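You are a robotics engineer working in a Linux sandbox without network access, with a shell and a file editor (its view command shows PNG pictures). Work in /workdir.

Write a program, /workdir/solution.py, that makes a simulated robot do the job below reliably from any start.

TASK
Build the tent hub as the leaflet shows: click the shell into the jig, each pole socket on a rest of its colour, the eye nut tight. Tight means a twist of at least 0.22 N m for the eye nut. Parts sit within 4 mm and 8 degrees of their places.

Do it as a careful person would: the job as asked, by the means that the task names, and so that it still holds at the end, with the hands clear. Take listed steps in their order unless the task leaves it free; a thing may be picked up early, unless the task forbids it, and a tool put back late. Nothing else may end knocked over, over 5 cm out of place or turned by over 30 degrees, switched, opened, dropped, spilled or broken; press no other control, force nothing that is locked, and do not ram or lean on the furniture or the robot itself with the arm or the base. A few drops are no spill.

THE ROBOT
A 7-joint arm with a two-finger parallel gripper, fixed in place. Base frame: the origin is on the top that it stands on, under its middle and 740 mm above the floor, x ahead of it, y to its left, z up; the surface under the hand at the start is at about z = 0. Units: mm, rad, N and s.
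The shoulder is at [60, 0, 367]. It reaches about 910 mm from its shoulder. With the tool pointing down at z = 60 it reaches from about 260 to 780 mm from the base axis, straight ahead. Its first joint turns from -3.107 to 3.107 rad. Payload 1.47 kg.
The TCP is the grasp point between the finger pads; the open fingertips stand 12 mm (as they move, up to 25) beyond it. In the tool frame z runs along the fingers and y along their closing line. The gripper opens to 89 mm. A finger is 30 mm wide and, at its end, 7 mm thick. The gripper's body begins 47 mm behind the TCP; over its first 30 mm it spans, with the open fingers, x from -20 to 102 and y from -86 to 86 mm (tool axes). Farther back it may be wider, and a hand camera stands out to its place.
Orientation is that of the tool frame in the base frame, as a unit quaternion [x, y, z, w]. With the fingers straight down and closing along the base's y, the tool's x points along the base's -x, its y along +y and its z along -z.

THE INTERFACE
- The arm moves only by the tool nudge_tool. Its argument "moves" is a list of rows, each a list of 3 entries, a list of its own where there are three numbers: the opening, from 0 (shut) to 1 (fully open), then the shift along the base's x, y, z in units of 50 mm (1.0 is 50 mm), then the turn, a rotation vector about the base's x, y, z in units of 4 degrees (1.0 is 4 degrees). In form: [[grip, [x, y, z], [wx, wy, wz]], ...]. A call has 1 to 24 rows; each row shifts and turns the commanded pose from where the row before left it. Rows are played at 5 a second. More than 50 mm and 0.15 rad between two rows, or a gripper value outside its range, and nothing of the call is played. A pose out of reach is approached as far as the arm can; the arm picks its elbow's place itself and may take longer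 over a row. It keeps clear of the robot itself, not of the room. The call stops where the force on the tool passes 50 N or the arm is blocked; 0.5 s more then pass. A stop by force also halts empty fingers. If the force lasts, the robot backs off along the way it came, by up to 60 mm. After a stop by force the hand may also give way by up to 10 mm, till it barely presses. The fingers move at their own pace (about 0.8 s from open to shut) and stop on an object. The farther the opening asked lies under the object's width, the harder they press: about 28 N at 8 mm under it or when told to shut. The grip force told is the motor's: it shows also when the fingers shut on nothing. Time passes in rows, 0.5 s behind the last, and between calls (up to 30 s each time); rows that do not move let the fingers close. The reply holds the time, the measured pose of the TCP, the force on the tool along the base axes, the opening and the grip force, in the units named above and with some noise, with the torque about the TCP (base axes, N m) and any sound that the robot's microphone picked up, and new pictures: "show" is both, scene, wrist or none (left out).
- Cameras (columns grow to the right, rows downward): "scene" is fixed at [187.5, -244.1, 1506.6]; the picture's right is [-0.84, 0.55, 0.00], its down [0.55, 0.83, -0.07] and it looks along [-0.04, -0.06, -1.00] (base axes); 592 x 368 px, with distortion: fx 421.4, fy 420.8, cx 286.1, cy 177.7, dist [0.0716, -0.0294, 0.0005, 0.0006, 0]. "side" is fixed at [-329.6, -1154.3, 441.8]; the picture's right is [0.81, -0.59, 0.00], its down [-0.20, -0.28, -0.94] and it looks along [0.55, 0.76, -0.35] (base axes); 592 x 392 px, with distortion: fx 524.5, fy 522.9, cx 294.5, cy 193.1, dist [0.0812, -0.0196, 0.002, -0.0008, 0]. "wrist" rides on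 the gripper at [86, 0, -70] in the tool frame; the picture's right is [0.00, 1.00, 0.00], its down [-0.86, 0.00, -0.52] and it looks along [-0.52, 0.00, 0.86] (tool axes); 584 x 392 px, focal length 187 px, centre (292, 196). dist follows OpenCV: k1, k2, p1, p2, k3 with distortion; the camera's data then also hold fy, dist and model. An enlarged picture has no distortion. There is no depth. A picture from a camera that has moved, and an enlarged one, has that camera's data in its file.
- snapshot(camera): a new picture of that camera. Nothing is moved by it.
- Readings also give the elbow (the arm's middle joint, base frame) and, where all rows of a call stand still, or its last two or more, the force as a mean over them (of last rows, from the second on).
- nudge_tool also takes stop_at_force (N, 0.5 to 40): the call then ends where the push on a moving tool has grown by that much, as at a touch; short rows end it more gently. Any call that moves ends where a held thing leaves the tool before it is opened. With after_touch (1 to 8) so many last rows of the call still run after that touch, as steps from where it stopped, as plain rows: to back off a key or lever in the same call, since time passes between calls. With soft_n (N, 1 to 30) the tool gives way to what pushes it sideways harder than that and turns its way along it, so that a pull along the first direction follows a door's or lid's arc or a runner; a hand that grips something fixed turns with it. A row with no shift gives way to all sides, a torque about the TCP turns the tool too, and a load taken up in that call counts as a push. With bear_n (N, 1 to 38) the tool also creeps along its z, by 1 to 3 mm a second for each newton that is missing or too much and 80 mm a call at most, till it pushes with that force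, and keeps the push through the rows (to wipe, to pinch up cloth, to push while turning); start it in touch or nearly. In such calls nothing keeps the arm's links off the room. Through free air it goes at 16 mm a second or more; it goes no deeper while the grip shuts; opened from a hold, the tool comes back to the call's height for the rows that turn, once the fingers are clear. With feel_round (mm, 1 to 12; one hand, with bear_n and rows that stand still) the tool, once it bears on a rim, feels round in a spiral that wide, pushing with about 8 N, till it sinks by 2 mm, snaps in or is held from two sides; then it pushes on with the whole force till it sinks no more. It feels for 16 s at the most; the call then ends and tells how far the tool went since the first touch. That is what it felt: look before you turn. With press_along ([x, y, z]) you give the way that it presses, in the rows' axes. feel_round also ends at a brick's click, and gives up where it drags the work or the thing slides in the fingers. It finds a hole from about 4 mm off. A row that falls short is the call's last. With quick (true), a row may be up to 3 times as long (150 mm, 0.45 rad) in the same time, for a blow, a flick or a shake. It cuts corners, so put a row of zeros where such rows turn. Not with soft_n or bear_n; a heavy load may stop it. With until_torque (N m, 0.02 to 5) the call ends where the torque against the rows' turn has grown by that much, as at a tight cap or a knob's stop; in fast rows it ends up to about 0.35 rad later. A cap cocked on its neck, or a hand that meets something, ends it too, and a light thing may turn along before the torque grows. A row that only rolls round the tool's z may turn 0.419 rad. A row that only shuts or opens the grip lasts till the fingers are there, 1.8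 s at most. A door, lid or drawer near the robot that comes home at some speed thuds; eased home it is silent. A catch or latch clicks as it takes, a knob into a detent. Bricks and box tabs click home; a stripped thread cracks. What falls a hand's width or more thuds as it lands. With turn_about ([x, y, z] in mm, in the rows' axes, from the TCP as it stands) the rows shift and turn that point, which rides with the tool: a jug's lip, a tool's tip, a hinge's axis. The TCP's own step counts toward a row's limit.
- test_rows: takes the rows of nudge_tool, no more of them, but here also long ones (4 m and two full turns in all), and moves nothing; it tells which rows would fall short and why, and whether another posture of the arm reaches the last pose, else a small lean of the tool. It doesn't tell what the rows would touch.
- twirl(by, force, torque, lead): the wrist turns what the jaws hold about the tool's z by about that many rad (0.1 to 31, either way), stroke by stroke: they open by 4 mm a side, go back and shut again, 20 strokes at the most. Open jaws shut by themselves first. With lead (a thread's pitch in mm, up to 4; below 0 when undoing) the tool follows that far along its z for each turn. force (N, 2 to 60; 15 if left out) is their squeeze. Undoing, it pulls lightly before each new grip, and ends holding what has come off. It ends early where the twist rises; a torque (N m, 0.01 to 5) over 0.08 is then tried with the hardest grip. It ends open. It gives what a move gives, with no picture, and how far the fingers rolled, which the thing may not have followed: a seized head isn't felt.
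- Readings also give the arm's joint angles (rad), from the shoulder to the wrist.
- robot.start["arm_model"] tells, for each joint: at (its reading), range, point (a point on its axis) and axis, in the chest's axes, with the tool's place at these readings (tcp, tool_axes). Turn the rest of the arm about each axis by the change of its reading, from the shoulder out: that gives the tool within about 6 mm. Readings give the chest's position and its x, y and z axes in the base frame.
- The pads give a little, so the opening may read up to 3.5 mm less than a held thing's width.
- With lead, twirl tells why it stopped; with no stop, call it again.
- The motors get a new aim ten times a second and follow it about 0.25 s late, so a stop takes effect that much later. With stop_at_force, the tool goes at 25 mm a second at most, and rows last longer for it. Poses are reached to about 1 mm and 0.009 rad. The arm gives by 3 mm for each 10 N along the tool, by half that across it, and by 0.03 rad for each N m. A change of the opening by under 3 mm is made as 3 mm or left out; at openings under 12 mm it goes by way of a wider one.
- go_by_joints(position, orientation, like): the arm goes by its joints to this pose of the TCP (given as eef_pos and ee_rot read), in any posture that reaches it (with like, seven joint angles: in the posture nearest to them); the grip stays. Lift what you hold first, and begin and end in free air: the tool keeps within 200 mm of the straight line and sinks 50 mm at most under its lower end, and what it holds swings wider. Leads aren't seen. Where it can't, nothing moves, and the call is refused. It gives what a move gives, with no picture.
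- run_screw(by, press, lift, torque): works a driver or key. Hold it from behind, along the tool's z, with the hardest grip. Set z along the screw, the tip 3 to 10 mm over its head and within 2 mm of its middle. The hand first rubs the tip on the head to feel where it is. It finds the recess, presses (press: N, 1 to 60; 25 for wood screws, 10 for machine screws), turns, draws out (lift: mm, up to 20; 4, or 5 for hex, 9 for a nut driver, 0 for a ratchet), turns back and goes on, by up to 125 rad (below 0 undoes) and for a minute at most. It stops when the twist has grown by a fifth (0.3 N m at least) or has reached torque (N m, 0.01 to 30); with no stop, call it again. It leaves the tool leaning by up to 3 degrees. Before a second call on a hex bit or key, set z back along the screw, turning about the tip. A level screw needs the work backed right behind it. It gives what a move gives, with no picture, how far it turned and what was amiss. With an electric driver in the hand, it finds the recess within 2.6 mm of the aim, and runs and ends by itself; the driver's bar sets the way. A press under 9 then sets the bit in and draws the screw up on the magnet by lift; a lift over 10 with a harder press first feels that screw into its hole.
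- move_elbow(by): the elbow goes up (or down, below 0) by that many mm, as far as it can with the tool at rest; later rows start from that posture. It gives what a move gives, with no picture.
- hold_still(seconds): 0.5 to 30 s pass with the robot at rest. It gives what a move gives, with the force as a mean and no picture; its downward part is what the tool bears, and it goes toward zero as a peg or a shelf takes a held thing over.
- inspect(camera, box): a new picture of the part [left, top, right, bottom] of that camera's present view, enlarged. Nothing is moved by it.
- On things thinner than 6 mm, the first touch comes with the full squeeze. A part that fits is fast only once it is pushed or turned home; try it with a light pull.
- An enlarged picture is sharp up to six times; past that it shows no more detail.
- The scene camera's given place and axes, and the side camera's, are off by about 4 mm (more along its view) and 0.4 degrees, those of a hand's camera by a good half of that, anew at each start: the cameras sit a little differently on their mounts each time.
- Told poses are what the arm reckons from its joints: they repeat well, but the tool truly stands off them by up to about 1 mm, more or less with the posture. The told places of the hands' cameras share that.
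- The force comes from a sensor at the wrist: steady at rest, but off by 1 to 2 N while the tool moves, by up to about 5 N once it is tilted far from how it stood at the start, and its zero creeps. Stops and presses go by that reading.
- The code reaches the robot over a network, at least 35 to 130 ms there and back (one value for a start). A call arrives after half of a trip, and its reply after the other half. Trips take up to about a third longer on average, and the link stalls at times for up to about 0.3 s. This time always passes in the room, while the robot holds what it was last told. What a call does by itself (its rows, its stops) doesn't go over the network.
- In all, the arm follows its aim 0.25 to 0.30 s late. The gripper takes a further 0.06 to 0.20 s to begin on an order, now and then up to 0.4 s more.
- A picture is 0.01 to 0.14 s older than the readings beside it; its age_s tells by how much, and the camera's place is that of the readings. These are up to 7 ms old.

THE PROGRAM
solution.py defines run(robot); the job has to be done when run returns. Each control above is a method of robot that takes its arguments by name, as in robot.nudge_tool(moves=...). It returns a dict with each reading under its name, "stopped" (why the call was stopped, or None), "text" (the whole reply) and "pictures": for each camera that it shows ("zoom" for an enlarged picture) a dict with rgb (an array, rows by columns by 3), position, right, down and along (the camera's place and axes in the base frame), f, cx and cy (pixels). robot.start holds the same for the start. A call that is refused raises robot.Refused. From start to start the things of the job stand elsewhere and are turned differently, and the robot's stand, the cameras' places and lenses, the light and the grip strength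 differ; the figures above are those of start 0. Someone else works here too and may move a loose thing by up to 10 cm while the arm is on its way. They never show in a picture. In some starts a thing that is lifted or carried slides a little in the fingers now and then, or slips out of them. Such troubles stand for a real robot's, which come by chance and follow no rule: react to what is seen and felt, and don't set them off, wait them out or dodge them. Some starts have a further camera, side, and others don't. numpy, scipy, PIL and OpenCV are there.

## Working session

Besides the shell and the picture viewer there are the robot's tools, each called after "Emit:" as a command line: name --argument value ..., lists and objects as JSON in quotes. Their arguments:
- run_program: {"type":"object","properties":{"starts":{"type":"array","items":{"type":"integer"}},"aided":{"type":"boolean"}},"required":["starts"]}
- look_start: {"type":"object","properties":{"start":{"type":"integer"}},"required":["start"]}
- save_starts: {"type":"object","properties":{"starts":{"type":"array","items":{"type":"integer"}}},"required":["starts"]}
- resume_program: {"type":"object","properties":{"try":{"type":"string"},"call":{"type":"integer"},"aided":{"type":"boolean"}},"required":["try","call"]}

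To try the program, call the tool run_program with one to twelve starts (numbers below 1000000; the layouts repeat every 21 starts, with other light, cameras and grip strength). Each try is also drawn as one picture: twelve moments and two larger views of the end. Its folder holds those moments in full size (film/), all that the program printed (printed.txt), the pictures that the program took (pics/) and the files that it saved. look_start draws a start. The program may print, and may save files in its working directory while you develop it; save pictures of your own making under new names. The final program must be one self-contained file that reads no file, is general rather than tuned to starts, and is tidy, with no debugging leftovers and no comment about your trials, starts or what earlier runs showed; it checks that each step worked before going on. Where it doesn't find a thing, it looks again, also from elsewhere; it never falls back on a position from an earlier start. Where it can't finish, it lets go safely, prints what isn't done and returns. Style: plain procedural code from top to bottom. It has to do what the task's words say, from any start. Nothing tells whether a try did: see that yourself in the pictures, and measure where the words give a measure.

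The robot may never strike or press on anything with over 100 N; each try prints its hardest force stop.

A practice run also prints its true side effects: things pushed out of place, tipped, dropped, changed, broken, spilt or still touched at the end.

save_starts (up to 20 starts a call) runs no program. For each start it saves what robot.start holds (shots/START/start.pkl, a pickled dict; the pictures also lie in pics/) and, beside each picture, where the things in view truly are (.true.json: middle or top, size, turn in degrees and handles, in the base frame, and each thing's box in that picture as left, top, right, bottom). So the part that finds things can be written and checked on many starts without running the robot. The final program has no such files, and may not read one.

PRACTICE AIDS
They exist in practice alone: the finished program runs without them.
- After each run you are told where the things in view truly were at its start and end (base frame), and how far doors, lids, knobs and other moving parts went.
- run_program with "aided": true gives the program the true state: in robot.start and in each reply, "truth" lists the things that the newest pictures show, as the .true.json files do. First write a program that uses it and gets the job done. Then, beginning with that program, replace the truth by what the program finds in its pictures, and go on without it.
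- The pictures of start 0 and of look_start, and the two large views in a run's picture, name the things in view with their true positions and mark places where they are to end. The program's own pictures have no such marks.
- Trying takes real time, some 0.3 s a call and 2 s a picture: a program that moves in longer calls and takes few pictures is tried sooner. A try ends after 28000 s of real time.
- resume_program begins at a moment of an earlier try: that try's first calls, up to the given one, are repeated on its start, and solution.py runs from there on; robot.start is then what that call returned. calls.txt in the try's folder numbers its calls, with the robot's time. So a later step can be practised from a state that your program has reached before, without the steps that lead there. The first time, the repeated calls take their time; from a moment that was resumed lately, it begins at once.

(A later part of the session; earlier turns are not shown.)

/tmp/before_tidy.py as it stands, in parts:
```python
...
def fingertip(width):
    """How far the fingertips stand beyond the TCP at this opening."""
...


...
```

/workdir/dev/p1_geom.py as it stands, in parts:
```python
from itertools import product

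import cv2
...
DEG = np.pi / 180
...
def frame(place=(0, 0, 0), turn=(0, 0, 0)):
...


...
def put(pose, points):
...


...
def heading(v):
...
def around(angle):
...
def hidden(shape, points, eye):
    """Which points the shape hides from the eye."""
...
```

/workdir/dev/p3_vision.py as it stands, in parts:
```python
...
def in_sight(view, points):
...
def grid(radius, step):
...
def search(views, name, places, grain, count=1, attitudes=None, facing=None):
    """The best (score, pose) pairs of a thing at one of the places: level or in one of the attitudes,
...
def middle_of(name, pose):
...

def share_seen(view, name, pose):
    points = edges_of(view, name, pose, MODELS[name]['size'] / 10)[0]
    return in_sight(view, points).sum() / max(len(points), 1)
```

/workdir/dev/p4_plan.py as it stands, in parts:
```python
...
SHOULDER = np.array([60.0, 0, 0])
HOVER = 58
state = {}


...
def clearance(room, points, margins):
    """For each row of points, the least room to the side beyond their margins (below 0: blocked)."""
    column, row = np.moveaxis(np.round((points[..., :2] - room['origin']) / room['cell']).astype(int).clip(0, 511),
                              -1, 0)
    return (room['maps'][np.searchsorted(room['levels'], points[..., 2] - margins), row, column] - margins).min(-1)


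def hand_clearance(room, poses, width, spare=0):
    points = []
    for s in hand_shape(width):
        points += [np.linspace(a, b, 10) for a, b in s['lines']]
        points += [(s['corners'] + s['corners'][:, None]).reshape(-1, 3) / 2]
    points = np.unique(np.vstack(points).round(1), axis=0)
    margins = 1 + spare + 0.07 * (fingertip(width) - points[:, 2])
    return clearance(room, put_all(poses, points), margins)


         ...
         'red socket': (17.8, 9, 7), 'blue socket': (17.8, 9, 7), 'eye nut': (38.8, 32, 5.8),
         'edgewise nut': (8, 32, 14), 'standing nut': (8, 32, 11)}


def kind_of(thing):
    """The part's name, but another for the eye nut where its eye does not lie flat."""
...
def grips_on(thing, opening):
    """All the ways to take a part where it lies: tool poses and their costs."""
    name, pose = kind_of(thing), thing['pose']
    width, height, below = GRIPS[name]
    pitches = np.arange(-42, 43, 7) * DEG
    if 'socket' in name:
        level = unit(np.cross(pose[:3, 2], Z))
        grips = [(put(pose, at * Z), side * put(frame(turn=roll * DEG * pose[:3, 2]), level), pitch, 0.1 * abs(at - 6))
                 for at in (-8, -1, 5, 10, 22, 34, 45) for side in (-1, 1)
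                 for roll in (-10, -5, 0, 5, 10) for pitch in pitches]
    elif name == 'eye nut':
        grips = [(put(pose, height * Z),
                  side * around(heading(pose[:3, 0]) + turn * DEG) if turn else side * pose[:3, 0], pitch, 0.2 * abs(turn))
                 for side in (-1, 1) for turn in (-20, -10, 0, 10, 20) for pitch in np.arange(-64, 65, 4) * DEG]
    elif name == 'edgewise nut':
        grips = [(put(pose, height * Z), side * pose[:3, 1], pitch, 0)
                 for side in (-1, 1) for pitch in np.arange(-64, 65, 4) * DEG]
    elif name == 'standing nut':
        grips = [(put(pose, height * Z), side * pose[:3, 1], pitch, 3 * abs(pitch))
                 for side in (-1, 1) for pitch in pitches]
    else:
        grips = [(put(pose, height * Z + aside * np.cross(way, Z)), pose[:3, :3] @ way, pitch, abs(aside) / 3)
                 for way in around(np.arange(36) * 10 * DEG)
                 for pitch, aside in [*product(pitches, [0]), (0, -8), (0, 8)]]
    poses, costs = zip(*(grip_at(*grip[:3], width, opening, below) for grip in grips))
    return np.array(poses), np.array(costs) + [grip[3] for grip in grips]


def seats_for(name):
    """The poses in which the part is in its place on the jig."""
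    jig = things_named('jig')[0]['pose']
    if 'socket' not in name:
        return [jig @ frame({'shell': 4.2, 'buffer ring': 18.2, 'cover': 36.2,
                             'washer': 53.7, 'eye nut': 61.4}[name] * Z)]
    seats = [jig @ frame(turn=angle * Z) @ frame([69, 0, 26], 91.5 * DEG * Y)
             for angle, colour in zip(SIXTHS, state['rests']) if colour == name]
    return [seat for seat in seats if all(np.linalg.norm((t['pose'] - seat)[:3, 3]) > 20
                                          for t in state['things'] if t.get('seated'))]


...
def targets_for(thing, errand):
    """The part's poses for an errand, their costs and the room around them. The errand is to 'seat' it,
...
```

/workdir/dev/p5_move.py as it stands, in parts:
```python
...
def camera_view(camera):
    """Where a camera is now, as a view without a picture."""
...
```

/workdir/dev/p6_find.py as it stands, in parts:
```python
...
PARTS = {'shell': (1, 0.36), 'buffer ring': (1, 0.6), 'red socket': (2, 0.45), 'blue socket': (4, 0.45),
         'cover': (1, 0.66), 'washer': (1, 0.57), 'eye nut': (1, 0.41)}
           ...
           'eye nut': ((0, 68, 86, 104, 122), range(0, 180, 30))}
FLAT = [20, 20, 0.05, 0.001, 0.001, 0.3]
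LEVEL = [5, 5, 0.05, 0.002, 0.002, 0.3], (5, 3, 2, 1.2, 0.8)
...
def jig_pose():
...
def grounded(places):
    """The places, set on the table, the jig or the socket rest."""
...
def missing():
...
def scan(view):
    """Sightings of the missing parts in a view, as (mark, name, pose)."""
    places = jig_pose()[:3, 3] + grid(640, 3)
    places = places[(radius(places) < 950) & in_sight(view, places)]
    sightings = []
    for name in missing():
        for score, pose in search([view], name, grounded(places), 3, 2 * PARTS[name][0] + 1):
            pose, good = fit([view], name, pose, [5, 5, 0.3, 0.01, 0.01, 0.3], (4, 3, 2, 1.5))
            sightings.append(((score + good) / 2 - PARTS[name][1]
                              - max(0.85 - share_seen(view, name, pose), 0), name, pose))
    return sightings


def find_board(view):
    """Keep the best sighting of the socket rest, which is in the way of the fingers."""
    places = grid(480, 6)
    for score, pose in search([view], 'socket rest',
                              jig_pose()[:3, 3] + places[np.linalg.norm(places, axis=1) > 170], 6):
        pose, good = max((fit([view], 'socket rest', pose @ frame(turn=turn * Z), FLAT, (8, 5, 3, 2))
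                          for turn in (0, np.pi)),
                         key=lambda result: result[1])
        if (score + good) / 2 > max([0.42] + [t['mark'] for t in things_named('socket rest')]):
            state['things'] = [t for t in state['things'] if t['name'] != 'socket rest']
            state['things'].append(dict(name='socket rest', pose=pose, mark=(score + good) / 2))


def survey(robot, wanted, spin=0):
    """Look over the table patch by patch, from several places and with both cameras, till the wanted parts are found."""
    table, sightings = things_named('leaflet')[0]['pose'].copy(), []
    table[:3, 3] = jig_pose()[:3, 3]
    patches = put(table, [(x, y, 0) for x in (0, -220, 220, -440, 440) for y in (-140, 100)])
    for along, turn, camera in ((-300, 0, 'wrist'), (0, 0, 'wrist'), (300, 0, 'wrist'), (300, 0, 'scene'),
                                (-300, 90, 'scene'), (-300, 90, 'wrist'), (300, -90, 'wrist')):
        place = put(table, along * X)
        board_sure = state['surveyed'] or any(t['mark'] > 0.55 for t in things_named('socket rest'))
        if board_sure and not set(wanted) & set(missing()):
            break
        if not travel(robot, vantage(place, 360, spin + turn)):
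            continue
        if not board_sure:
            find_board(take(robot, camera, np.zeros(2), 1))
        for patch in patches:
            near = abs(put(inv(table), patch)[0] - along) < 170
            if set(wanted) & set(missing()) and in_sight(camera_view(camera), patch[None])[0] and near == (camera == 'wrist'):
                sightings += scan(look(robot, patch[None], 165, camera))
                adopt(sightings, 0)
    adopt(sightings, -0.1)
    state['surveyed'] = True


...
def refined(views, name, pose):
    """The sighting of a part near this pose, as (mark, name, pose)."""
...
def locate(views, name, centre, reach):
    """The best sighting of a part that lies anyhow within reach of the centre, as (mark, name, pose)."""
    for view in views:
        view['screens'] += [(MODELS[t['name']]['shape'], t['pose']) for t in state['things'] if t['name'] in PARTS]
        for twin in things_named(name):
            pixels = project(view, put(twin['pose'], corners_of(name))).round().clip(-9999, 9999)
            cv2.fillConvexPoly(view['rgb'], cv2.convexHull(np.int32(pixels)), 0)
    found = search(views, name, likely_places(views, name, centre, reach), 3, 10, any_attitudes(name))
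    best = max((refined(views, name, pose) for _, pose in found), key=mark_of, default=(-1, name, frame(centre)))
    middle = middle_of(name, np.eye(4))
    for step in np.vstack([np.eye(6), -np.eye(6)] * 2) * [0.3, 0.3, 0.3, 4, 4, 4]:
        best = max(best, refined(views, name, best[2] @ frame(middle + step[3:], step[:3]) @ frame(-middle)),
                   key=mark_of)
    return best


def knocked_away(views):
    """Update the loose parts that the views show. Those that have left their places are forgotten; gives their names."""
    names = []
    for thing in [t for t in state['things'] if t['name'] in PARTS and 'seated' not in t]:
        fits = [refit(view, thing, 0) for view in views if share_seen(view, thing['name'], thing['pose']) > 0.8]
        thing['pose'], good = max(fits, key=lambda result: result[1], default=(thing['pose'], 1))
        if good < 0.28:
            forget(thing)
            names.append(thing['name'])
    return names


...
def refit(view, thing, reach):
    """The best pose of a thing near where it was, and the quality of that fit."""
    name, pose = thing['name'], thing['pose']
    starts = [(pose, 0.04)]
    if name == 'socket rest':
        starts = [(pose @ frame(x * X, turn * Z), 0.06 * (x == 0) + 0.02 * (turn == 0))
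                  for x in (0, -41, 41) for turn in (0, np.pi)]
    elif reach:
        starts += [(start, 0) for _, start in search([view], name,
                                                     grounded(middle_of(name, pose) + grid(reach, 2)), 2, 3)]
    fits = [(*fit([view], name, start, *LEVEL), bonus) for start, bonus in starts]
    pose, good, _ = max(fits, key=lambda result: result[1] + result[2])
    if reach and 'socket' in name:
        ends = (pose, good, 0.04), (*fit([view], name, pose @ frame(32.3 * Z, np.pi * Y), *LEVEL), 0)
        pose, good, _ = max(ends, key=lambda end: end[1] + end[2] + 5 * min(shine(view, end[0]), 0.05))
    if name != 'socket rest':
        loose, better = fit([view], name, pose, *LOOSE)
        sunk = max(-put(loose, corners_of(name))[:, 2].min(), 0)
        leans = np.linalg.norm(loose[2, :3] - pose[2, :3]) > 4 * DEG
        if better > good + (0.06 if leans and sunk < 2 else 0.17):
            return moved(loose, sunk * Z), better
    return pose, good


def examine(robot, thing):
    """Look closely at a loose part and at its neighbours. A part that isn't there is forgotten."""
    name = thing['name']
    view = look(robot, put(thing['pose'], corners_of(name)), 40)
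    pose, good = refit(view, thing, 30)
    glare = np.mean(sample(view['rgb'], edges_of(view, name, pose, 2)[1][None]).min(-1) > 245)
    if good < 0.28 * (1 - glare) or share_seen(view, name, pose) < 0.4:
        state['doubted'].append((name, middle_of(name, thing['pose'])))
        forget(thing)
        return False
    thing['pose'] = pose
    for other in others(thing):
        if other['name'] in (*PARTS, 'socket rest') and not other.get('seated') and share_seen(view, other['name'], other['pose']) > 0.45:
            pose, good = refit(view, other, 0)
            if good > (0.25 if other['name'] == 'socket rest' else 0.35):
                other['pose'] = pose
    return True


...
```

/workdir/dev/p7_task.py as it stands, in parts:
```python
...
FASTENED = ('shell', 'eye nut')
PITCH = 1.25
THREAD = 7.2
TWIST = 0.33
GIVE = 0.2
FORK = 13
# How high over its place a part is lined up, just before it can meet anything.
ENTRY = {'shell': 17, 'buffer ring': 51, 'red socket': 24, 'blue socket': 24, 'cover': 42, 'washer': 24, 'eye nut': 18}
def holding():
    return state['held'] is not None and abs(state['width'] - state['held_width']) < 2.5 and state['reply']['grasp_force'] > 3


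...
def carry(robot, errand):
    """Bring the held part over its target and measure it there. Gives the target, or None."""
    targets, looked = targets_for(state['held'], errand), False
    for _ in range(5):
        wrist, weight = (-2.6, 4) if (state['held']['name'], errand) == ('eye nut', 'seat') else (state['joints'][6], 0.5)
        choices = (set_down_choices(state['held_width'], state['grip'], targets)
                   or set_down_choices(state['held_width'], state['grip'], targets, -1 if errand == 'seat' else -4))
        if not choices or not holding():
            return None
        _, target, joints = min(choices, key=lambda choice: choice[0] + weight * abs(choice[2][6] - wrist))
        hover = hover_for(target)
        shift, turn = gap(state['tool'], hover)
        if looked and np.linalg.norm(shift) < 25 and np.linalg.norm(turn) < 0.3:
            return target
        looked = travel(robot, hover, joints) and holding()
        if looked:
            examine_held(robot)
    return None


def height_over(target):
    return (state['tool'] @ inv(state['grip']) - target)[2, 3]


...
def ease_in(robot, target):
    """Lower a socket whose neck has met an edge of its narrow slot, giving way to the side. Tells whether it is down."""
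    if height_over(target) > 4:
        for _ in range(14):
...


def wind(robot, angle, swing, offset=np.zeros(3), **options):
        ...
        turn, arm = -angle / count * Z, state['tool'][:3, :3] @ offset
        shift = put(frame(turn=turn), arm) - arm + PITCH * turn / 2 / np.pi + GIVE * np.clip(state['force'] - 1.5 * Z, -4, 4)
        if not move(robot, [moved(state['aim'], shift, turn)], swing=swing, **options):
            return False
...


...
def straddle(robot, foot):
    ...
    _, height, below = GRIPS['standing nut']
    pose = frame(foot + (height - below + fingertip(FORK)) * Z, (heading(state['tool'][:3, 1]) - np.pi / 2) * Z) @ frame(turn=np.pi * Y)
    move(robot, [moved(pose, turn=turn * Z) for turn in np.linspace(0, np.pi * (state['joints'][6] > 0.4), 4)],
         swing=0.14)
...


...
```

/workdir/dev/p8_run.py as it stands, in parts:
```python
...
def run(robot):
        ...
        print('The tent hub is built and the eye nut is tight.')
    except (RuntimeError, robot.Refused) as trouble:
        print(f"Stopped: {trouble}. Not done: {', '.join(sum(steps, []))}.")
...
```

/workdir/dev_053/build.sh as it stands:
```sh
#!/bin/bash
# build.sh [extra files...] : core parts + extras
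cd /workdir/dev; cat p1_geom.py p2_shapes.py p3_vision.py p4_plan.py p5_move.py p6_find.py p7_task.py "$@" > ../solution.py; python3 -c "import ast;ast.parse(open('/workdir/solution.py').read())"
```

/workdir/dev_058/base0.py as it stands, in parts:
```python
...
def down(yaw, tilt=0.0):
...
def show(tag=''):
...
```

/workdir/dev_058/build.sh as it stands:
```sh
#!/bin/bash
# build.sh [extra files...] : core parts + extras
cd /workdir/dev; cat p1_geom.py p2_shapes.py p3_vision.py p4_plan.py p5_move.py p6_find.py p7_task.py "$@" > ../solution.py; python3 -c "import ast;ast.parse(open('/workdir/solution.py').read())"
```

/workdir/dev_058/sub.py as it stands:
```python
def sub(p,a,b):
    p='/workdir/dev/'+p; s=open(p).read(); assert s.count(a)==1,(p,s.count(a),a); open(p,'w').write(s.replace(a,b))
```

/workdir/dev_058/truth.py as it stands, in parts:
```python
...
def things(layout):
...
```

```bash
cd /workdir/dev; cat > /tmp/ed4.py <<'EOF'
import sys,re; sys.path.insert(0,'/workdir/dev')
from sub import sub
def doc(f,head,text):
    s=open('/workdir/dev/'+f).read(); m=re.findall(r'^def %s\(.*\):\n'%head,s,re.M); assert len(m)==1,(head,m)
    sub(f,m[0],m[0]+'    """'+text+'"""\n')
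sub('p1_geom.py','from itertools import product\n','''"""Build the tent hub in its jig: shell, buffer ring, six pole sockets, cover, washer and eye nut.

Things are found by fitting the outlines of their shapes to the edges in the pictures. Each part is looked at
before it is taken, in the fingers and in its seat; one that has moved or slipped away is looked for anew.
The shell is pressed till it is heard to click, and the eye nut is turned till the wrist feels the twist.
Lengths are in mm, forces in N and torques in N m.
"""
from itertools import product
''')
sub('p4_plan.py','''        grips = [(put(pose, height * Z),
                  side * around(heading(pose[:3, 0]) + turn * DEG) if turn else side * pose[:3, 0], pitch, 0.2 * abs(turn))
''','''        grips = [(put(pose, height * Z), side * (around(heading(pose[:3, 0]) + turn * DEG) if turn else pose[:3, 0]),
                  pitch, 0.2 * abs(turn))
''')
sub('p4_plan.py','''        return [jig @ frame({'shell': 4.2, 'buffer ring': 18.2, 'cover': 36.2,
                             'washer': 53.7, 'eye nut': 61.4}[name] * Z)]
''','''        return [jig @ frame(STACK[name] * Z)]
''')
sub('p4_plan.py',"""'standing nut': (8, 32, 11)}
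""","""'standing nut': (8, 32, 11)}
# How high the lower faces of the parts round the shell's post lie over the jig's underside.
STACK = {'shell': 4.2, 'buffer ring': 18.2, 'cover': 36.2, 'washer': 53.7, 'eye nut': 61.4}
""")
sub('p4_plan.py','''    column, row = np.moveaxis(np.round((points[..., :2] - room['origin']) / room['cell']).astype(int).clip(0, 511),
                              -1, 0)
''','''    cells = np.round((points[..., :2] - room['origin']) / room['cell']).astype(int).clip(0, 511)
    column, row = np.moveaxis(cells, -1, 0)
''')
sub('p4_plan.py','''HOVER = 58
state = {}
''','''HOVER = 58
state = {}  # the newest readings, and what is known of the things on the table
''')
sub('p6_find.py','"""Look over the table patch by patch, from several places and with both cameras, till the wanted parts are found."""','"""Look over the table patch by patch, from several places and with both cameras, for the wanted parts."""')
sub('p6_find.py','''            if set(wanted) & set(missing()) and in_sight(camera_view(camera), patch[None])[0] and near == (camera == 'wrist'):
''','''            useful = near == (camera == 'wrist') and in_sight(camera_view(camera), patch[None])[0]
            if useful and set(wanted) & set(missing()):
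''')
sub('p6_find.py','"""Update the loose parts that the views show. Those that have left their places are forgotten; gives their names."""','"""Update the loose parts that the views show. Forget those that have left their places, and give their names."""')
sub('p6_find.py','''        if other['name'] in (*PARTS, 'socket rest') and not other.get('seated') and share_seen(view, other['name'], other['pose']) > 0.45:
''','''        movable = other['name'] in (*PARTS, 'socket rest') and not other.get('seated')
        if movable and share_seen(view, other['name'], other['pose']) > 0.45:
''')
sub('p6_find.py','''        starts += [(start, 0) for _, start in search([view], name,
                                                     grounded(middle_of(name, pose) + grid(reach, 2)), 2, 3)]
''','''        places = grounded(middle_of(name, pose) + grid(reach, 2))
        starts += [(start, 0) for _, start in search([view], name, places, 2, 3)]
''')
sub('p6_find.py','''    for score, pose in search([view], 'socket rest',
                              jig_pose()[:3, 3] + places[np.linalg.norm(places, axis=1) > 170], 6):
''','''    places = jig_pose()[:3, 3] + places[np.linalg.norm(places, axis=1) > 170]
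    for score, pose in search([view], 'socket rest', places, 6):
''')
sub('p6_find.py','''            sightings.append(((score + good) / 2 - PARTS[name][1]
                              - max(0.85 - share_seen(view, name, pose), 0), name, pose))
''','''            unseen = max(0.85 - share_seen(view, name, pose), 0)
            sightings.append(((score + good) / 2 - PARTS[name][1] - unseen, name, pose))
''')
sub('p6_find.py','''        best = max(best, refined(views, name, best[2] @ frame(middle + step[3:], step[:3]) @ frame(-middle)),
                   key=mark_of)
''','''        start = best[2] @ frame(middle + step[3:], step[:3]) @ frame(-middle)
        best = max(best, refined(views, name, start), key=mark_of)
''')
sub('p6_find.py','FLAT = [20,','# How far a fit may shift and turn a thing, and at which distances it looks for edges, one after the other.\nFLAT = [20,')
sub('p7_task.py','''    return state['held'] is not None and abs(state['width'] - state['held_width']) < 2.5 and state['reply']['grasp_force'] > 3
''','''    """Whether the part that was taken is still between the fingers."""
    squeezing = state['reply']['grasp_force'] > 3
    return state['held'] is not None and squeezing and abs(state['width'] - state['held_width']) < 2.5
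''')
sub('p7_task.py','''        wrist, weight = (-2.6, 4) if (state['held']['name'], errand) == ('eye nut', 'seat') else (state['joints'][6], 0.5)
''','''        wrist, weight = (-2.6, 4) if to_wind else (state['joints'][6], 0.5)
''')
sub('p7_task.py','''    targets, looked = targets_for(state['held'], errand), False
''','''    targets, looked = targets_for(state['held'], errand), False
    to_wind = (state['held']['name'], errand) == ('eye nut', 'seat')  # then the wrist needs room to turn
''')
sub('p7_task.py','"""Lower a socket whose neck has met an edge of its narrow slot, giving way to the side. Tells whether it is down."""','"""Lower a socket whose neck has met an edge of its slot, giving way to the side. Tells whether it is down."""')
sub('p7_task.py','''        shift = put(frame(turn=turn), arm) - arm + PITCH * turn / 2 / np.pi + GIVE * np.clip(state['force'] - 1.5 * Z, -4, 4)
''','''        yielding = GIVE * np.clip(state['force'] - 1.5 * Z, -4, 4)
        shift = put(frame(turn=turn), arm) - arm + PITCH * turn / 2 / np.pi + yielding
''')
sub('p7_task.py','''    pose = frame(foot + (height - below + fingertip(FORK)) * Z, (heading(state['tool'][:3, 1]) - np.pi / 2) * Z) @ frame(turn=np.pi * Y)
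''','''    place = foot + (height - below + fingertip(FORK)) * Z
    pose = frame(place, (heading(state['tool'][:3, 1]) - np.pi / 2) * Z) @ frame(turn=np.pi * Y)
''')
sub('p7_task.py','''PITCH = 1.25
THREAD = 7.2
TWIST = 0.33
GIVE = 0.2
FORK = 13
''','''PITCH = 1.25  # of the stud's thread
THREAD = 7.2  # how far a started nut has to run down
TWIST = 0.33  # half as much again as the nut needs
GIVE = 0.2  # how far the hand gives way for each newton
FORK = 13  # the opening at which the fingers turn the nut's eye without gripping it
''')
sub('p8_run.py','''    except (RuntimeError, robot.Refused) as trouble:''','''    except (Exception, robot.Refused) as trouble:''')
doc('p1_geom.py','block','The convex solid round the points, with its sharp edges.')
doc('p1_geom.py','around','Level unit vectors at these headings.')
doc('p3_vision.py','grid','Level points within the radius of the origin.')
doc('p3_vision.py','share_seen',"The share of a thing's outline that lies in the view and is not hidden.")
doc('p4_plan.py','hand_clearance','For each pose of the tool, the least room round the hand at this opening (below 0: blocked).')
doc('p4_plan.py','spun','Each of the poses, turned about its own axis in steps of so many degrees.')
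doc('p5_move.py','note',"Keep a reply's readings, and whether the shell was last heard to snap in or to pop out.")
doc('p6_find.py','shown','How well the best of the views bears out a thing at this pose.')
doc('p6_find.py','forget','Take a part off the known things, noting where it was last.')
doc('p6_find.py','adopt','Add the best sightings of missing parts to the known things.')
doc('p7_task.py','height_over','How high the held part is over its target.')
doc('p7_task.py','begin','Set up the state from the first readings.')
EOF
python3 /tmp/ed4.py; ./build.sh p8_run.py;  awk 'length>120' ../solution.py; python3 - <<'EOF'
import ast,difflib
def dump(p):
    t=ast.parse(open(p).read())
    for n in ast.walk(t):
        if isinstance(n,(ast.FunctionDef,ast.Module)) and ast.get_docstring(n): n.body=n.body[1:]
    return ast.unparse(t).split('\n')
for l in difflib.unified_diff(dump('/tmp/before_tidy.py'),dump('/workdir/solution.py'),n=0,lineterm=''):
    if not l.startswith('@@'): print(l[:170])
EOF
```

```text
--- 
+++ 
-    column, row = np.moveaxis(np.round((points[..., :2] - room['origin']) / room['cell']).astype(int).clip(0, 511), -1, 0)
+    cells = np.round((points[..., :2] - room['origin']) / room['cell']).astype(int).clip(0, 511)
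+    column, row = np.moveaxis(cells, -1, 0)
+STACK = {'shell': 4.2, 'buffer ring': 18.2, 'cover': 36.2, 'washer': 53.7, 'eye nut': 61.4}
-        grips = [(put(pose, height * Z), side * around(heading(pose[:3, 0]) + turn * DEG) if turn else side * pose[:3, 0], pitch, 0.2 * abs(turn)) for side in (-1, 1) fo
+        grips = [(put(pose, height * Z), side * (around(heading(pose[:3, 0]) + turn * DEG) if turn else pose[:3, 0]), pitch, 0.2 * abs(turn)) for side in (-1, 1) for tur
-        return [jig @ frame({'shell': 4.2, 'buffer ring': 18.2, 'cover': 36.2, 'washer': 53.7, 'eye nut': 61.4}[name] * Z)]
+        return [jig @ frame(STACK[name] * Z)]
-            sightings.append(((score + good) / 2 - PARTS[name][1] - max(0.85 - share_seen(view, name, pose), 0), name, pose))
+            unseen = max(0.85 - share_seen(view, name, pose), 0)
+            sightings.append(((score + good) / 2 - PARTS[name][1] - unseen, name, pose))
-    for score, pose in search([view], 'socket rest', jig_pose()[:3, 3] + places[np.linalg.norm(places, axis=1) > 170], 6):
+    places = jig_pose()[:3, 3] + places[np.linalg.norm(places, axis=1) > 170]
+    for score, pose in search([view], 'socket rest', places, 6):
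-            if set(wanted) & set(missing()) and in_sight(camera_view(camera), patch[None])[0] and (near == (camera == 'wrist')):
+            useful = near == (camera == 'wrist') and in_sight(camera_view(camera), patch[None])[0]
+            if useful and set(wanted) & set(missing()):
-        best = max(best, refined(views, name, best[2] @ frame(middle + step[3:], step[:3]) @ frame(-middle)), key=mark_of)
+        start = best[2] @ frame(middle + step[3:], step[:3]) @ frame(-middle)
+        best = max(best, refined(views, name, start), key=mark_of)
-        starts += [(start, 0) for _, start in search([view], name, grounded(middle_of(name, pose) + grid(reach, 2)), 2, 3)]
+        places = grounded(middle_of(name, pose) + grid(reach, 2))
+        starts += [(start, 0) for _, start in search([view], name, places, 2, 3)]
-        if other['name'] in (*PARTS, 'socket rest') and (not other.get('seated')) and (share_seen(view, other['name'], other['pose']) > 0.45):
+        movable = other['name'] in (*PARTS, 'socket rest') and (not other.get('seated'))
+        if movable and share_seen(view, other['name'], other['pose']) > 0.45:
-    return state['held'] is not None and abs(state['width'] - state['held_width']) < 2.5 and (state['reply']['grasp_force'] > 3)
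+    squeezing = state['reply']['grasp_force'] > 3
+    return state['held'] is not None and squeezing and (abs(state['width'] - state['held_width']) < 2.5)
+    to_wind = (state['held']['name'], errand) == ('eye nut', 'seat')
-        wrist, weight = (-2.6, 4) if (state['held']['name'], errand) == ('eye nut', 'seat') else (state['joints'][6], 0.5)
+        wrist, weight = (-2.6, 4) if to_wind else (state['joints'][6], 0.5)
-        shift = put(frame(turn=turn), arm) - arm + PITCH * turn / 2 / np.pi + GIVE * np.clip(state['force'] - 1.5 * Z, -4, 4)
+        yielding = GIVE * np.clip(state['force'] - 1.5 * Z, -4, 4)
+        shift = put(frame(turn=turn), arm) - arm + PITCH * turn / 2 / np.pi + yielding
-    pose = frame(foot + (height - below + fingertip(FORK)) * Z, (heading(state['tool'][:3, 1]) - np.pi / 2) * Z) @ frame(turn=np.pi * Y)
+    place = foot + (height - below + fingertip(FORK)) * Z
+    pose = frame(place, (heading(state['tool'][:3, 1]) - np.pi / 2) * Z) @ frame(turn=np.pi * Y)
-    except (RuntimeError, robot.Refused) as trouble:
+    except (Exception, robot.Refused) as trouble:
```

```bash
cd /workdir/dev; sed -i 's/except (Exception, robot.Refused) as trouble/except Exception as trouble/' p8_run.py; ./build.sh p8_run.py hooks.py
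```

```text
(no output)
```

Emit:
run_program --starts '[130,131,132,133,134,135,136,137,138,139,140,141]'

```text
start 130: the program ran to its end; ended at 957 s after 505 calls; force stops 0; side effects: none; picture: runs/061_start130/film.png
truly, at the start (base frame, mm): buffer ring middle [456.0, 136.0, 9.0], turned 1.0 degrees; blue pole socket middle [572.0, -583.0, 9.0], turned 152.0 degrees; blue pole socket middle [484.0, -422.0, 9.0], turned -111.0 degrees; blue pole socket middle [666.0, -199.0, 9.0], turned 70.0 degrees; blue pole socket middle [733.0, -250.0, 9.0], turned -130.0 degrees; red pole socket middle [580.0, -491.0, 9.0], turned -23.0 degrees; red pole socket middle [571.0, -327.0, 9.0], turned -117.0 degrees; hub cover middle [225.0, -102.0, 9.0], turned 21.0 degrees; thick washer middle [557.0, -59.0, 4.0], turned -97.0 degrees; hub shell middle [397.0, 24.0, 33.0], turned -128.0 degrees; eye nut middle [351.0, -154.0, 9.0], turned 122.0 degrees
truly, at the end (base frame, mm): buffer ring middle [467.0, -241.0, 26.0], turned -90.0 degrees; blue pole socket middle [417.0, -192.0, 26.0], turned 135.0 degrees; blue pole socket middle [449.0, -308.0, 26.0], turned -105.0 degrees; blue pole socket middle [515.0, -290.0, 26.0], turned -45.0 degrees; blue pole socket middle [400.0, -259.0, 26.0], turned -165.0 degrees; red pole socket middle [534.0, -223.0, 26.0], turned 15.0 degrees; red pole socket middle [485.0, -175.0, 26.0], turned 75.0 degrees; hub cover middle [467.0, -241.0, 45.0], turned 23.0 degrees; thick washer middle [466.0, -241.0, 58.0], turned -128.0 degrees; hub shell middle [467.0, -241.0, 38.0], turned -165.0 degrees; eye nut middle [467.0, -241.0, 88.0], turned -76.0 degrees; leaflet middle [204.0, -413.0,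 133.0], turned 133.0 degrees; socket rest middle [672.0, -439.0, 9.0], turned 135.0 degrees
The tent hub is built and the eye nut is tight.

start 131: the program ran to its end; ended at 967 s after 517 calls; force stops 0; side effects: none; picture: runs/061_start131/film.png
truly, at the start (base frame, mm): buffer ring middle [11.0, -530.0, 9.0], turned -178.0 degrees; blue pole socket middle [395.0, 121.0, 17.0], turned -128.0 degrees; blue pole socket middle [644.0, 53.0, 9.0], turned -23.0 degrees; blue pole socket middle [417.0, -162.0, 9.0], turned 81.0 degrees; blue pole socket middle [532.0, 73.0, 9.0], turned -126.0 degrees; red pole socket middle [173.0, -4.0, 9.0], turned 21.0 degrees; red pole socket middle [338.0, 71.0, 17.0], turned -34.0 degrees; hub cover middle [-142.0, -423.0, 9.0], turned -13.0 degrees; thick washer middle [290.0, -330.0, 4.0], turned 69.0 degrees; hub shell middle [10.0, -252.0, 33.0], turned -83.0 degrees; eye nut middle [180.0, -438.0, 9.0], turned -74.0 degrees; leaflet middle [490.0, -354.0, 133.0], turned -131.0 degrees
truly, at the end (base frame, mm): buffer ring middle [241.0, -170.0, 26.0], turned -123.0 degrees; blue pole socket middle [289.0, -121.0, 26.0], turned 45.0 degrees; blue pole socket middle [258.0, -236.0, 26.0], turned -75.0 degrees; blue pole socket middle [307.0, -188.0, 26.0], turned -15.0 degrees; blue pole socket middle [191.0, -220.0, 26.0], turned -135.0 degrees; red pole socket middle [224.0, -104.0, 26.0], turned 105.0 degrees; red pole socket middle [174.0, -153.0, 26.0], turned 165.0 degrees; hub cover middle [241.0, -170.0, 45.0], turned 65.0 degrees; thick washer middle [240.0, -170.0, 58.0], turned 85.0 degrees; hub shell middle [240.0, -170.0, 38.0], turned -15.0 degrees; eye nut middle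 [240.0, -170.0, 88.0], turned 88.0 degrees; leaflet middle [490.0, -354.0, 133.0], turned -131.0 degrees; socket rest middle [375.0, 118.0, 9.0], turned -124.0 degrees
The tent hub is built and the eye nut is tight.

start 132: the program ran to its end; ended at 774 s after 415 calls; force stops 0; side effects: none; picture: runs/061_start132/film.png
truly, at the start (base frame, mm): buffer ring middle [340.0, -245.0, 9.0], turned 107.0 degrees; blue pole socket middle [167.0, 258.0, 9.0], turned 18.0 degrees; blue pole socket middle [246.0, -198.0, 9.0], turned -160.0 degrees; blue pole socket middle [482.0, 48.0, 9.0], turned -46.0 degrees; blue pole socket middle [359.0, 173.0, 9.0], turned 145.0 degrees; red pole socket middle [238.0, 89.0, 17.0], turned 45.0 degrees; red pole socket middle [322.0, 4.0, 17.0], turned 45.0 degrees; hub cover middle [741.0, -476.0, 9.0], turned -134.0 degrees; thick washer middle [667.0, -414.0, 4.0], turned 58.0 degrees; hub shell middle [683.0, -229.0, 33.0], turned -106.0 degrees; eye nut middle [439.0, -356.0, 9.0], turned 11.0 degrees; socket rest middle [283.0, 50.0, 9.0], turned -45.0 degrees
truly, at the end (base frame, mm): buffer ring middle [488.0, -148.0, 26.0], turned 137.0 degrees; blue pole socket middle [555.0, -130.0, 26.0], turned 15.0 degrees; blue pole socket middle [506.0, -82.0, 26.0], turned 75.0 degrees; blue pole socket middle [537.0, -197.0, 26.0], turned -45.0 degrees; blue pole socket middle [439.0, -100.0, 26.0], turned 135.0 degrees; red pole socket middle [422.0, -167.0, 26.0], turned -165.0 degrees; red pole socket middle [471.0, -215.0, 26.0], turned -105.0 degrees; hub cover middle [488.0, -148.0, 45.0], turned -120.0 degrees; thick washer middle [487.0, -148.0, 58.0], turned 87.0 degrees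; hub shell middle [488.0, -148.0, 38.0], turned -105.0 degrees; eye nut middle [488.0, -148.0, 88.0], turned 103.0 degrees; leaflet middle [780.0, -3.0, 133.0], turned -46.0 degrees; socket rest middle [283.0, 50.0, 9.0], turned -45.0 degrees
The tent hub is built and the eye nut is tight.

start 133: the program ran to its end; ended at 837 s after 436 calls; force stops 0; side effects: none; picture: runs/061_start133/film.png
truly, at the start (base frame, mm): buffer ring middle [231.0, -599.0, 9.0], turned -99.0 degrees; blue pole socket middle [199.0, 229.0, 9.0], turned 37.0 degrees; blue pole socket middle [357.0, 1.0, 9.0], turned -118.0 degrees; blue pole socket middle [373.0, -113.0, 9.0], turned 136.0 degrees; blue pole socket middle [45.0, -228.0, 9.0], turned -68.0 degrees; red pole socket middle [231.0, 95.0, 17.0], turned 0.0 degrees; red pole socket middle [256.0, 17.0, 17.0], turned 86.0 degrees; hub cover middle [168.0, -731.0, 9.0], turned 117.0 degrees; thick washer middle [371.0, -571.0, 4.0], turned -5.0 degrees; hub shell middle [288.0, -439.0, 33.0], turned -176.0 degrees; eye nut middle [106.0, -577.0, 9.0], turned -72.0 degrees; leaflet middle [538.0, -201.0, 133.0], turned -91.0 degrees; socket rest middle [235.0, 35.0, 9.0], turned -90.0 degrees
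truly, at the end (base frame, mm): buffer ring middle [240.0, -250.0, 26.0], turned -86.0 degrees; blue pole socket middle [299.0, -285.0, 26.0], turned -30.0 degrees; blue pole socket middle [240.0, -320.0, 26.0], turned -90.0 degrees; blue pole socket middle [300.0, -216.0, 26.0], turned 30.0 degrees; blue pole socket middle [239.0, -182.0, 26.0], turned 90.0 degrees; red pole socket middle [180.0, -285.0, 26.0], turned -150.0 degrees; red pole socket middle [179.0, -216.0, 26.0], turned 150.0 degrees; hub cover middle [240.0, -251.0, 45.0], turned 61.0 degrees; thick washer middle [240.0, -251.0, 58.0], turned 10.0 degrees; hub shell middle [240.0, -250.0, 38.0], turned -150.0 degrees; eye nut middle [240.0, -250.0, 88.0], turned 14.0 degrees; leaflet middle [538.0, -201.0, 133.0], turned -91.0 degrees; socket rest middle [235.0, 35.0, 9.0], turned -90.0 degrees
The tent hub is built and the eye nut is tight.

start 134: the program ran to its end; ended at 757 s after 408 calls; force stops 0; side effects: none; picture: runs/061_start134/film.png
truly, at the start (base frame, mm): buffer ring middle [688.0, -466.0, 9.0], turned -32.0 degrees; blue pole socket middle [418.0, 137.0, 9.0], turned -90.0 degrees; blue pole socket middle [346.0, -169.0, 9.0], turned 160.0 degrees; blue pole socket middle [301.0, 96.0, 17.0], turned 45.0 degrees; blue pole socket middle [525.0, 71.0, 9.0], turned -22.0 degrees; red pole socket middle [273.0, 125.0, 17.0], turned 45.0 degrees; red pole socket middle [360.0, 236.0, 9.0], turned -3.0 degrees; hub cover middle [849.0, -247.0, 9.0], turned -80.0 degrees; thick washer middle [453.0, -424.0, 4.0], turned 56.0 degrees; hub shell middle [691.0, -197.0, 33.0], turned 58.0 degrees; eye nut middle [668.0, -338.0, 9.0], turned -116.0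 degrees
truly, at the end (base frame, mm): buffer ring middle [523.0, -113.0, 26.0], turned -1.0 degrees; blue pole socket middle [541.0, -48.0, 26.0], turned 75.0 degrees; blue pole socket middle [474.0, -65.0, 26.0], turned 135.0 degrees; blue pole socket middle [590.0, -96.0, 26.0], turned 15.0 degrees; blue pole socket middle [572.0, -163.0, 26.0], turned -45.0 degrees; red pole socket middle [457.0, -131.0, 26.0], turned -165.0 degrees; red pole socket middle [506.0, -180.0, 26.0], turned -105.0 degrees; hub cover middle [523.0, -114.0, 45.0], turned -85.0 degrees; thick washer middle [524.0, -113.0, 58.0], turned 86.0 degrees; hub shell middle [523.0, -113.0, 38.0], turned 75.0 degrees; eye nut middle [523.0, -113.0, 88.0], turned 118.0 degrees; leaflet middle [706.0, 121.0, 133.0], turned -40.0 degrees; socket rest middle [318.0, 85.0, 9.0], turned -45.0 degrees
The tent hub is built and the eye nut is tight.

start 135: the program ran to its end; ended at 869 s after 478 calls; force stops 0; side effects: none; picture: runs/061_start135/film.png
truly, at the start (base frame, mm): buffer ring middle [804.0, -174.0, 9.0], turned 3.0 degrees; blue pole socket middle [314.0, -102.0, 9.0], turned 178.0 degrees; blue pole socket middle [423.0, -23.0, 9.0], turned -123.0 degrees; blue pole socket middle [301.0, 96.0, 17.0], turned 45.0 degrees; blue pole socket middle [502.0, 105.0, 9.0], turned 38.0 degrees; red pole socket middle [403.0, 272.0, 9.0], turned -134.0 degrees; red pole socket middle [402.0, 140.0, 9.0], turned -15.0 degrees; hub cover middle [724.0, -312.0, 9.0], turned 144.0 degrees; thick washer middle [456.0, -280.0, 4.0], turned 48.0 degrees; hub shell middle [559.0, -441.0, 33.0], turned 85.0 degrees; eye nut middle [726.0, -86.0, 9.0], turned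 26.0 degrees; socket rest middle [318.0, 85.0, 9.0], turned -45.0 degrees; leaflet middle [762.0, 101.0, 133.0], turned -44.0 degrees
truly, at the end (base frame, mm): buffer ring middle [523.0, -113.0, 26.0], turned 3.0 degrees; blue pole socket middle [474.0, -64.0, 26.0], turned 135.0 degrees; blue pole socket middle [542.0, -46.0, 26.0], turned 75.0 degrees; blue pole socket middle [572.0, -163.0, 26.0], turned -45.0 degrees; blue pole socket middle [591.0, -96.0, 26.0], turned 15.0 degrees; red pole socket middle [457.0, -131.0, 26.0], turned -165.0 degrees; red pole socket middle [506.0, -180.0, 26.0], turned -105.0 degrees; hub cover middle [524.0, -113.0, 45.0], turned 159.0 degrees; thick washer middle [523.0, -112.0, 58.0], turned 64.0 degrees; hub shell middle [523.0, -113.0, 38.0], turned 135.0 degrees; eye nut middle [523.0, -113.0, 88.0], turned 118.0 degrees; leaflet middle [762.0, 101.0, 133.0], turned -44.0 degrees; socket rest middle [318.0, 85.0, 9.0], turned -45.0 degrees
The tent hub is built and the eye nut is tight.

start 136: the program ran to its end; ended at 808 s after 436 calls; force stops 0; side effects: none; picture: runs/061_start136/film.png
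truly, at the start (base frame, mm): buffer ring middle [558.0, -279.0, 9.0], turned -129.0 degrees; blue pole socket middle [166.0, 114.0, 17.0], turned 60.0 degrees; blue pole socket middle [484.0, 82.0, 9.0], turned -102.0 degrees; blue pole socket middle [235.0, 73.0, 17.0], turned 60.0 degrees; blue pole socket middle [395.0, 170.0, 9.0], turned 121.0 degrees; red pole socket middle [200.0, 94.0, 17.0], turned 60.0 degrees; red pole socket middle [348.0, -228.0, 9.0], turned 27.0 degrees; hub cover middle [708.0, -389.0, 9.0], turned 164.0 degrees; thick washer middle [424.0, -291.0, 4.0], turned 148.0 degrees; hub shell middle [730.0, -162.0, 33.0], turned -50.0 degrees; eye nut middle [840.0, -194.0, 9.0], turned -129.0 degrees; leaflet middle [689.0, 132.0, 133.0], turned -42.0 degrees
truly, at the end (base frame, mm): buffer ring middle [524.0, -113.0, 26.0], turned -99.0 degrees; blue pole socket middle [475.0, -65.0, 26.0], turned 135.0 degrees; blue pole socket middle [572.0, -162.0, 26.0], turned -45.0 degrees; blue pole socket middle [590.0, -95.0, 26.0], turned 15.0 degrees; blue pole socket middle [542.0, -46.0, 26.0], turned 75.0 degrees; red pole socket middle [457.0, -132.0, 26.0], turned -165.0 degrees; red pole socket middle [506.0, -181.0, 26.0], turned -105.0 degrees; hub cover middle [523.0, -113.0, 45.0], turned 175.0 degrees; thick washer middle [523.0, -112.0, 58.0], turned 177.0 degrees; hub shell middle [523.0, -113.0, 38.0], turned -45.0 degrees; eye nut middle [523.0, -113.0, 88.0], turned -61.0 degrees; leaflet middle [689.0, 132.0, 133.0], turned -42.0 degrees; socket rest middle [254.0, 67.0, 9.0], turned -30.0 degrees
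The tent hub is built and the eye nut is tight.

start 137: the program ran to its end; ended at 805 s after 405 calls; force stops 0; side effects: none; picture: runs/061_start137/film.png
truly, at the start (base frame, mm): buffer ring middle [766.0, -94.0, 9.0], turned -110.0 degrees; blue pole socket middle [314.0, 301.0, 9.0], turned -60.0 degrees; blue pole socket middle [279.0, -161.0, 9.0], turned -127.0 degrees; blue pole socket middle [283.0, -18.0, 9.0], turned -111.0 degrees; blue pole socket middle [259.0, 139.0, 17.0], turned 45.0 degrees; red pole socket middle [108.0, 318.0, 9.0], turned -159.0 degrees; red pole socket middle [524.0, 131.0, 9.0], turned -22.0 degrees; hub cover middle [432.0, -377.0, 9.0], turned 47.0 degrees; thick washer middle [539.0, -280.0, 4.0], turned 170.0 degrees; hub shell middle [661.0, -216.0, 33.0], turned -76.0 degrees; eye nut middle [373.0, -230.0, 9.0], turned 64.0 degrees
truly, at the end (base frame, mm): buffer ring middle [452.0, -43.0, 26.0], turned -77.0 degrees; blue pole socket middle [403.0, 6.0, 26.0], turned 135.0 degrees; blue pole socket middle [503.0, -92.0, 26.0], turned -45.0 degrees; blue pole socket middle [470.0, 25.0, 26.0], turned 75.0 degrees; blue pole socket middle [519.0, -24.0, 26.0], turned 16.0 degrees; red pole socket middle [386.0, -60.0, 26.0], turned -165.0 degrees; red pole socket middle [435.0, -109.0, 26.0], turned -105.0 degrees; hub cover middle [453.0, -43.0, 45.0], turned 93.0 degrees; thick washer middle [452.0, -43.0, 58.0], turned -161.0 degrees; hub shell middle [453.0, -42.0, 38.0], turned -45.0 degrees; eye nut middle [453.0, -42.0, 88.0], turned -62.0 degrees; leaflet middle [684.0, 185.0, 133.0], turned -46.0 degrees; socket rest middle [247.0, 156.0, 9.0], turned -45.0 degrees
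The tent hub is built and the eye nut is tight.

start 138: the program ran to its end; ended at 1272 s after 746 calls; force stops 0; side effects: none; picture: runs/061_start138/film.png
truly, at the start (base frame, mm): buffer ring middle [806.0, -368.0, 9.0], turned 27.0 degrees; blue pole socket middle [209.0, 321.0, 9.0], turned -127.0 degrees; blue pole socket middle [289.0, -258.0, 9.0], turned -5.0 degrees; blue pole socket middle [237.0, -15.0, 17.0], turned -81.0 degrees; blue pole socket middle [303.0, -110.0, 9.0], turned 92.0 degrees; red pole socket middle [413.0, 122.0, 9.0], turned 150.0 degrees; red pole socket middle [301.0, 224.0, 9.0], turned 152.0 degrees; hub cover middle [462.0, -339.0, 9.0], turned 98.0 degrees; thick washer middle [724.0, -310.0, 4.0], turned 60.0 degrees; hub shell middle [640.0, -267.0, 33.0], turned 43.0 degrees; eye nut middle [510.0, -449.0, 9.0], turned -143.0 degrees; leaflet middle [702.0, 67.0, 133.0], turned -38.0 degrees; socket rest middle [225.0, 79.0, 9.0], turned -53.0 degrees
truly, at the end (base frame, mm): buffer ring middle [453.0, -113.0, 26.0], turned 41.0 degrees; blue pole socket middle [403.0, -65.0, 26.0], turned 134.0 degrees; blue pole socket middle [519.0, -94.0, 26.0], turned 14.0 degrees; blue pole socket middle [500.0, -159.0, 26.0], turned -46.0 degrees; blue pole socket middle [469.0, -47.0, 26.0], turned 74.0 degrees; red pole socket middle [435.0, -180.0, 26.0], turned -107.0 degrees; red pole socket middle [386.0, -132.0, 26.0], turned -167.0 degrees; hub cover middle [453.0, -113.0, 45.0], turned 113.0 degrees; thick washer middle [453.0, -113.0, 58.0], turned 74.0 degrees; hub shell middle [453.0, -113.0, 38.0], turned 78.0 degrees; eye nut middle [453.0, -113.0, 88.0], turned -61.0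 degrees; leaflet middle [702.0, 67.0, 133.0], turned -38.0 degrees; socket rest middle [225.0, 79.0, 9.0], turned -53.0 degrees
The tent hub is built and the eye nut is tight.

start 139: the program ran to its end; ended at 770 s after 421 calls; force stops 0; side effects: none; picture: runs/061_start139/film.png
truly, at the start (base frame, mm): buffer ring middle [780.0, 203.0, 9.0], turned 167.0 degrees; blue pole socket middle [-21.0, 344.0, 9.0], turned 34.0 degrees; blue pole socket middle [108.0, 421.0, 9.0], turned -10.0 degrees; blue pole socket middle [403.0, 92.0, 9.0], turned 139.0 degrees; blue pole socket middle [220.0, 250.0, 17.0], turned -174.0 degrees; red pole socket middle [258.0, 305.0, 17.0], turned 7.0 degrees; red pole socket middle [429.0, 127.0, 9.0], turned -3.0 degrees; hub cover middle [741.0, 311.0, 9.0], turned -46.0 degrees; thick washer middle [603.0, 395.0, 4.0], turned 39.0 degrees; hub shell middle [662.0, 148.0, 33.0], turned 60.0 degrees; eye nut middle [578.0, 375.0, 10.0], turned -149.0 degrees; leaflet middle [487.0, 567.0, 133.0], turned 10.0 degrees; socket rest middle [172.0, 294.0, 9.0], turned -4.0 degrees
truly, at the end (base frame, mm): buffer ring middle [450.0, 290.0, 26.0], turned -164.0 degrees; blue pole socket middle [520.0, 290.0, 26.0], turned 0.0 degrees; blue pole socket middle [415.0, 351.0, 26.0], turned 120.0 degrees; blue pole socket middle [381.0, 290.0, 26.0], turned -180.0 degrees; blue pole socket middle [485.0, 350.0, 26.0], turned 60.0 degrees; red pole socket middle [415.0, 230.0, 26.0], turned -120.0 degrees; red pole socket middle [485.0, 231.0, 26.0], turned -60.0 degrees; hub cover middle [451.0, 290.0, 45.0], turned -34.0 degrees; thick washer middle [450.0, 290.0, 58.0], turned 32.0 degrees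; hub shell middle [450.0, 290.0, 38.0], turned 60.0 degrees; eye nut middle [450.0, 290.0, 88.0], turned -17.0 degrees; leaflet middle [487.0, 567.0, 133.0], turned 10.0 degrees; socket rest middle [172.0, 294.0, 9.0], turned -4.0 degrees
The tent hub is built and the eye nut is tight.

start 140: the program ran to its end; ended at 895 s after 473 calls; force stops 0; side effects: none; picture: runs/061_start140/film.png
truly, at the start (base frame, mm): buffer ring middle [724.0, -282.0, 9.0], turned -167.0 degrees; blue pole socket middle [103.0, 261.0, 13.0], turned -56.0 degrees; blue pole socket middle [367.0, 130.0, 9.0], turned 60.0 degrees; blue pole socket middle [325.0, 231.0, 9.0], turned 106.0 degrees; blue pole socket middle [289.0, 357.0, 9.0], turned 118.0 degrees; red pole socket middle [246.0, -51.0, 9.0], turned 55.0 degrees; red pole socket middle [213.0, 72.0, 17.0], turned 40.0 degrees; hub cover middle [565.0, -374.0, 9.0], turned -142.0 degrees; thick washer middle [630.0, -234.0, 4.0], turned -97.0 degrees; hub shell middle [366.0, -267.0, 33.0], turned -106.0 degrees; eye nut middle [853.0, -186.0, 9.0], turned -155.0 degrees; leaflet middle [681.0, 60.0, 133.0], turned -38.0 degrees
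truly, at the end (base frame, mm): buffer ring middle [452.0, -42.0, 26.0], turned -150.0 degrees; blue pole socket middle [471.0, 26.0, 26.0], turned 75.0 degrees; blue pole socket middle [501.0, -91.0, 26.0], turned -45.0 degrees; blue pole socket middle [518.0, -24.0, 26.0], turned 15.0 degrees; blue pole socket middle [404.0, 7.0, 26.0], turned 135.0 degrees; red pole socket middle [434.0, -108.0, 26.0], turned -105.0 degrees; red pole socket middle [387.0, -60.0, 26.0], turned -165.0 degrees; hub cover middle [452.0, -42.0, 45.0], turned -112.0 degrees; thick washer middle [453.0, -42.0, 58.0], turned -84.0 degrees; hub shell middle [453.0, -42.0, 38.0], turned -45.0 degrees; eye nut middle [453.0, -42.0, 88.0], turned 117.0 degrees; leaflet middle [681.0, 60.0, 133.0], turned -38.0 degrees; socket rest middle [178.0, 121.0, 9.0], turned -50.0 degrees
The tent hub is built and the eye nut is tight.

start 141: the program ran to its end; ended at 849 s after 436 calls; force stops 0; side effects: none; picture: runs/061_start141/film.png
truly, at the start (base frame, mm): buffer ring middle [465.0, -538.0, 9.0], turned 19.0 degrees; blue pole socket middle [440.0, -47.0, 9.0], turned 58.0 degrees; blue pole socket middle [385.0, -143.0, 9.0], turned -25.0 degrees; blue pole socket middle [467.0, 93.0, 9.0], turned 102.0 degrees; blue pole socket middle [252.0, 25.0, 17.0], turned 26.0 degrees; red pole socket middle [422.0, 233.0, 9.0], turned 12.0 degrees; red pole socket middle [81.0, -222.0, 9.0], turned -78.0 degrees; hub cover middle [99.0, -630.0, 9.0], turned -147.0 degrees; thick washer middle [396.0, -499.0, 4.0], turned 134.0 degrees; hub shell middle [393.0, -405.0, 33.0], turned -94.0 degrees; eye nut middle [413.0, -702.0, 9.0], turned -103.0 degrees
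truly, at the end (base frame, mm): buffer ring middle [290.0, -250.0, 26.0], turned 19.0 degrees; blue pole socket middle [350.0, -285.0, 26.0], turned -30.0 degrees; blue pole socket middle [291.0, -181.0, 26.0], turned 90.0 degrees; blue pole socket middle [349.0, -217.0, 26.0], turned 30.0 degrees; blue pole socket middle [290.0, -320.0, 26.0], turned -90.0 degrees; red pole socket middle [231.0, -285.0, 26.0], turned -150.0 degrees; red pole socket middle [232.0, -215.0, 26.0], turned 150.0 degrees; hub cover middle [290.0, -250.0, 45.0], turned -102.0 degrees; thick washer middle [290.0, -250.0, 58.0], turned 148.0 degrees; hub shell middle [290.0, -250.0, 38.0], turned -90.0 degrees; eye nut middle [290.0, -250.0, 88.0], turned 88.0 degrees; leaflet middle [609.0, -177.0, 133.0], turned -91.0 degrees; socket rest middle [247.0, 45.0, 9.0], turned -64.0 degrees
The tent hub is built and the eye nut is tight.
```

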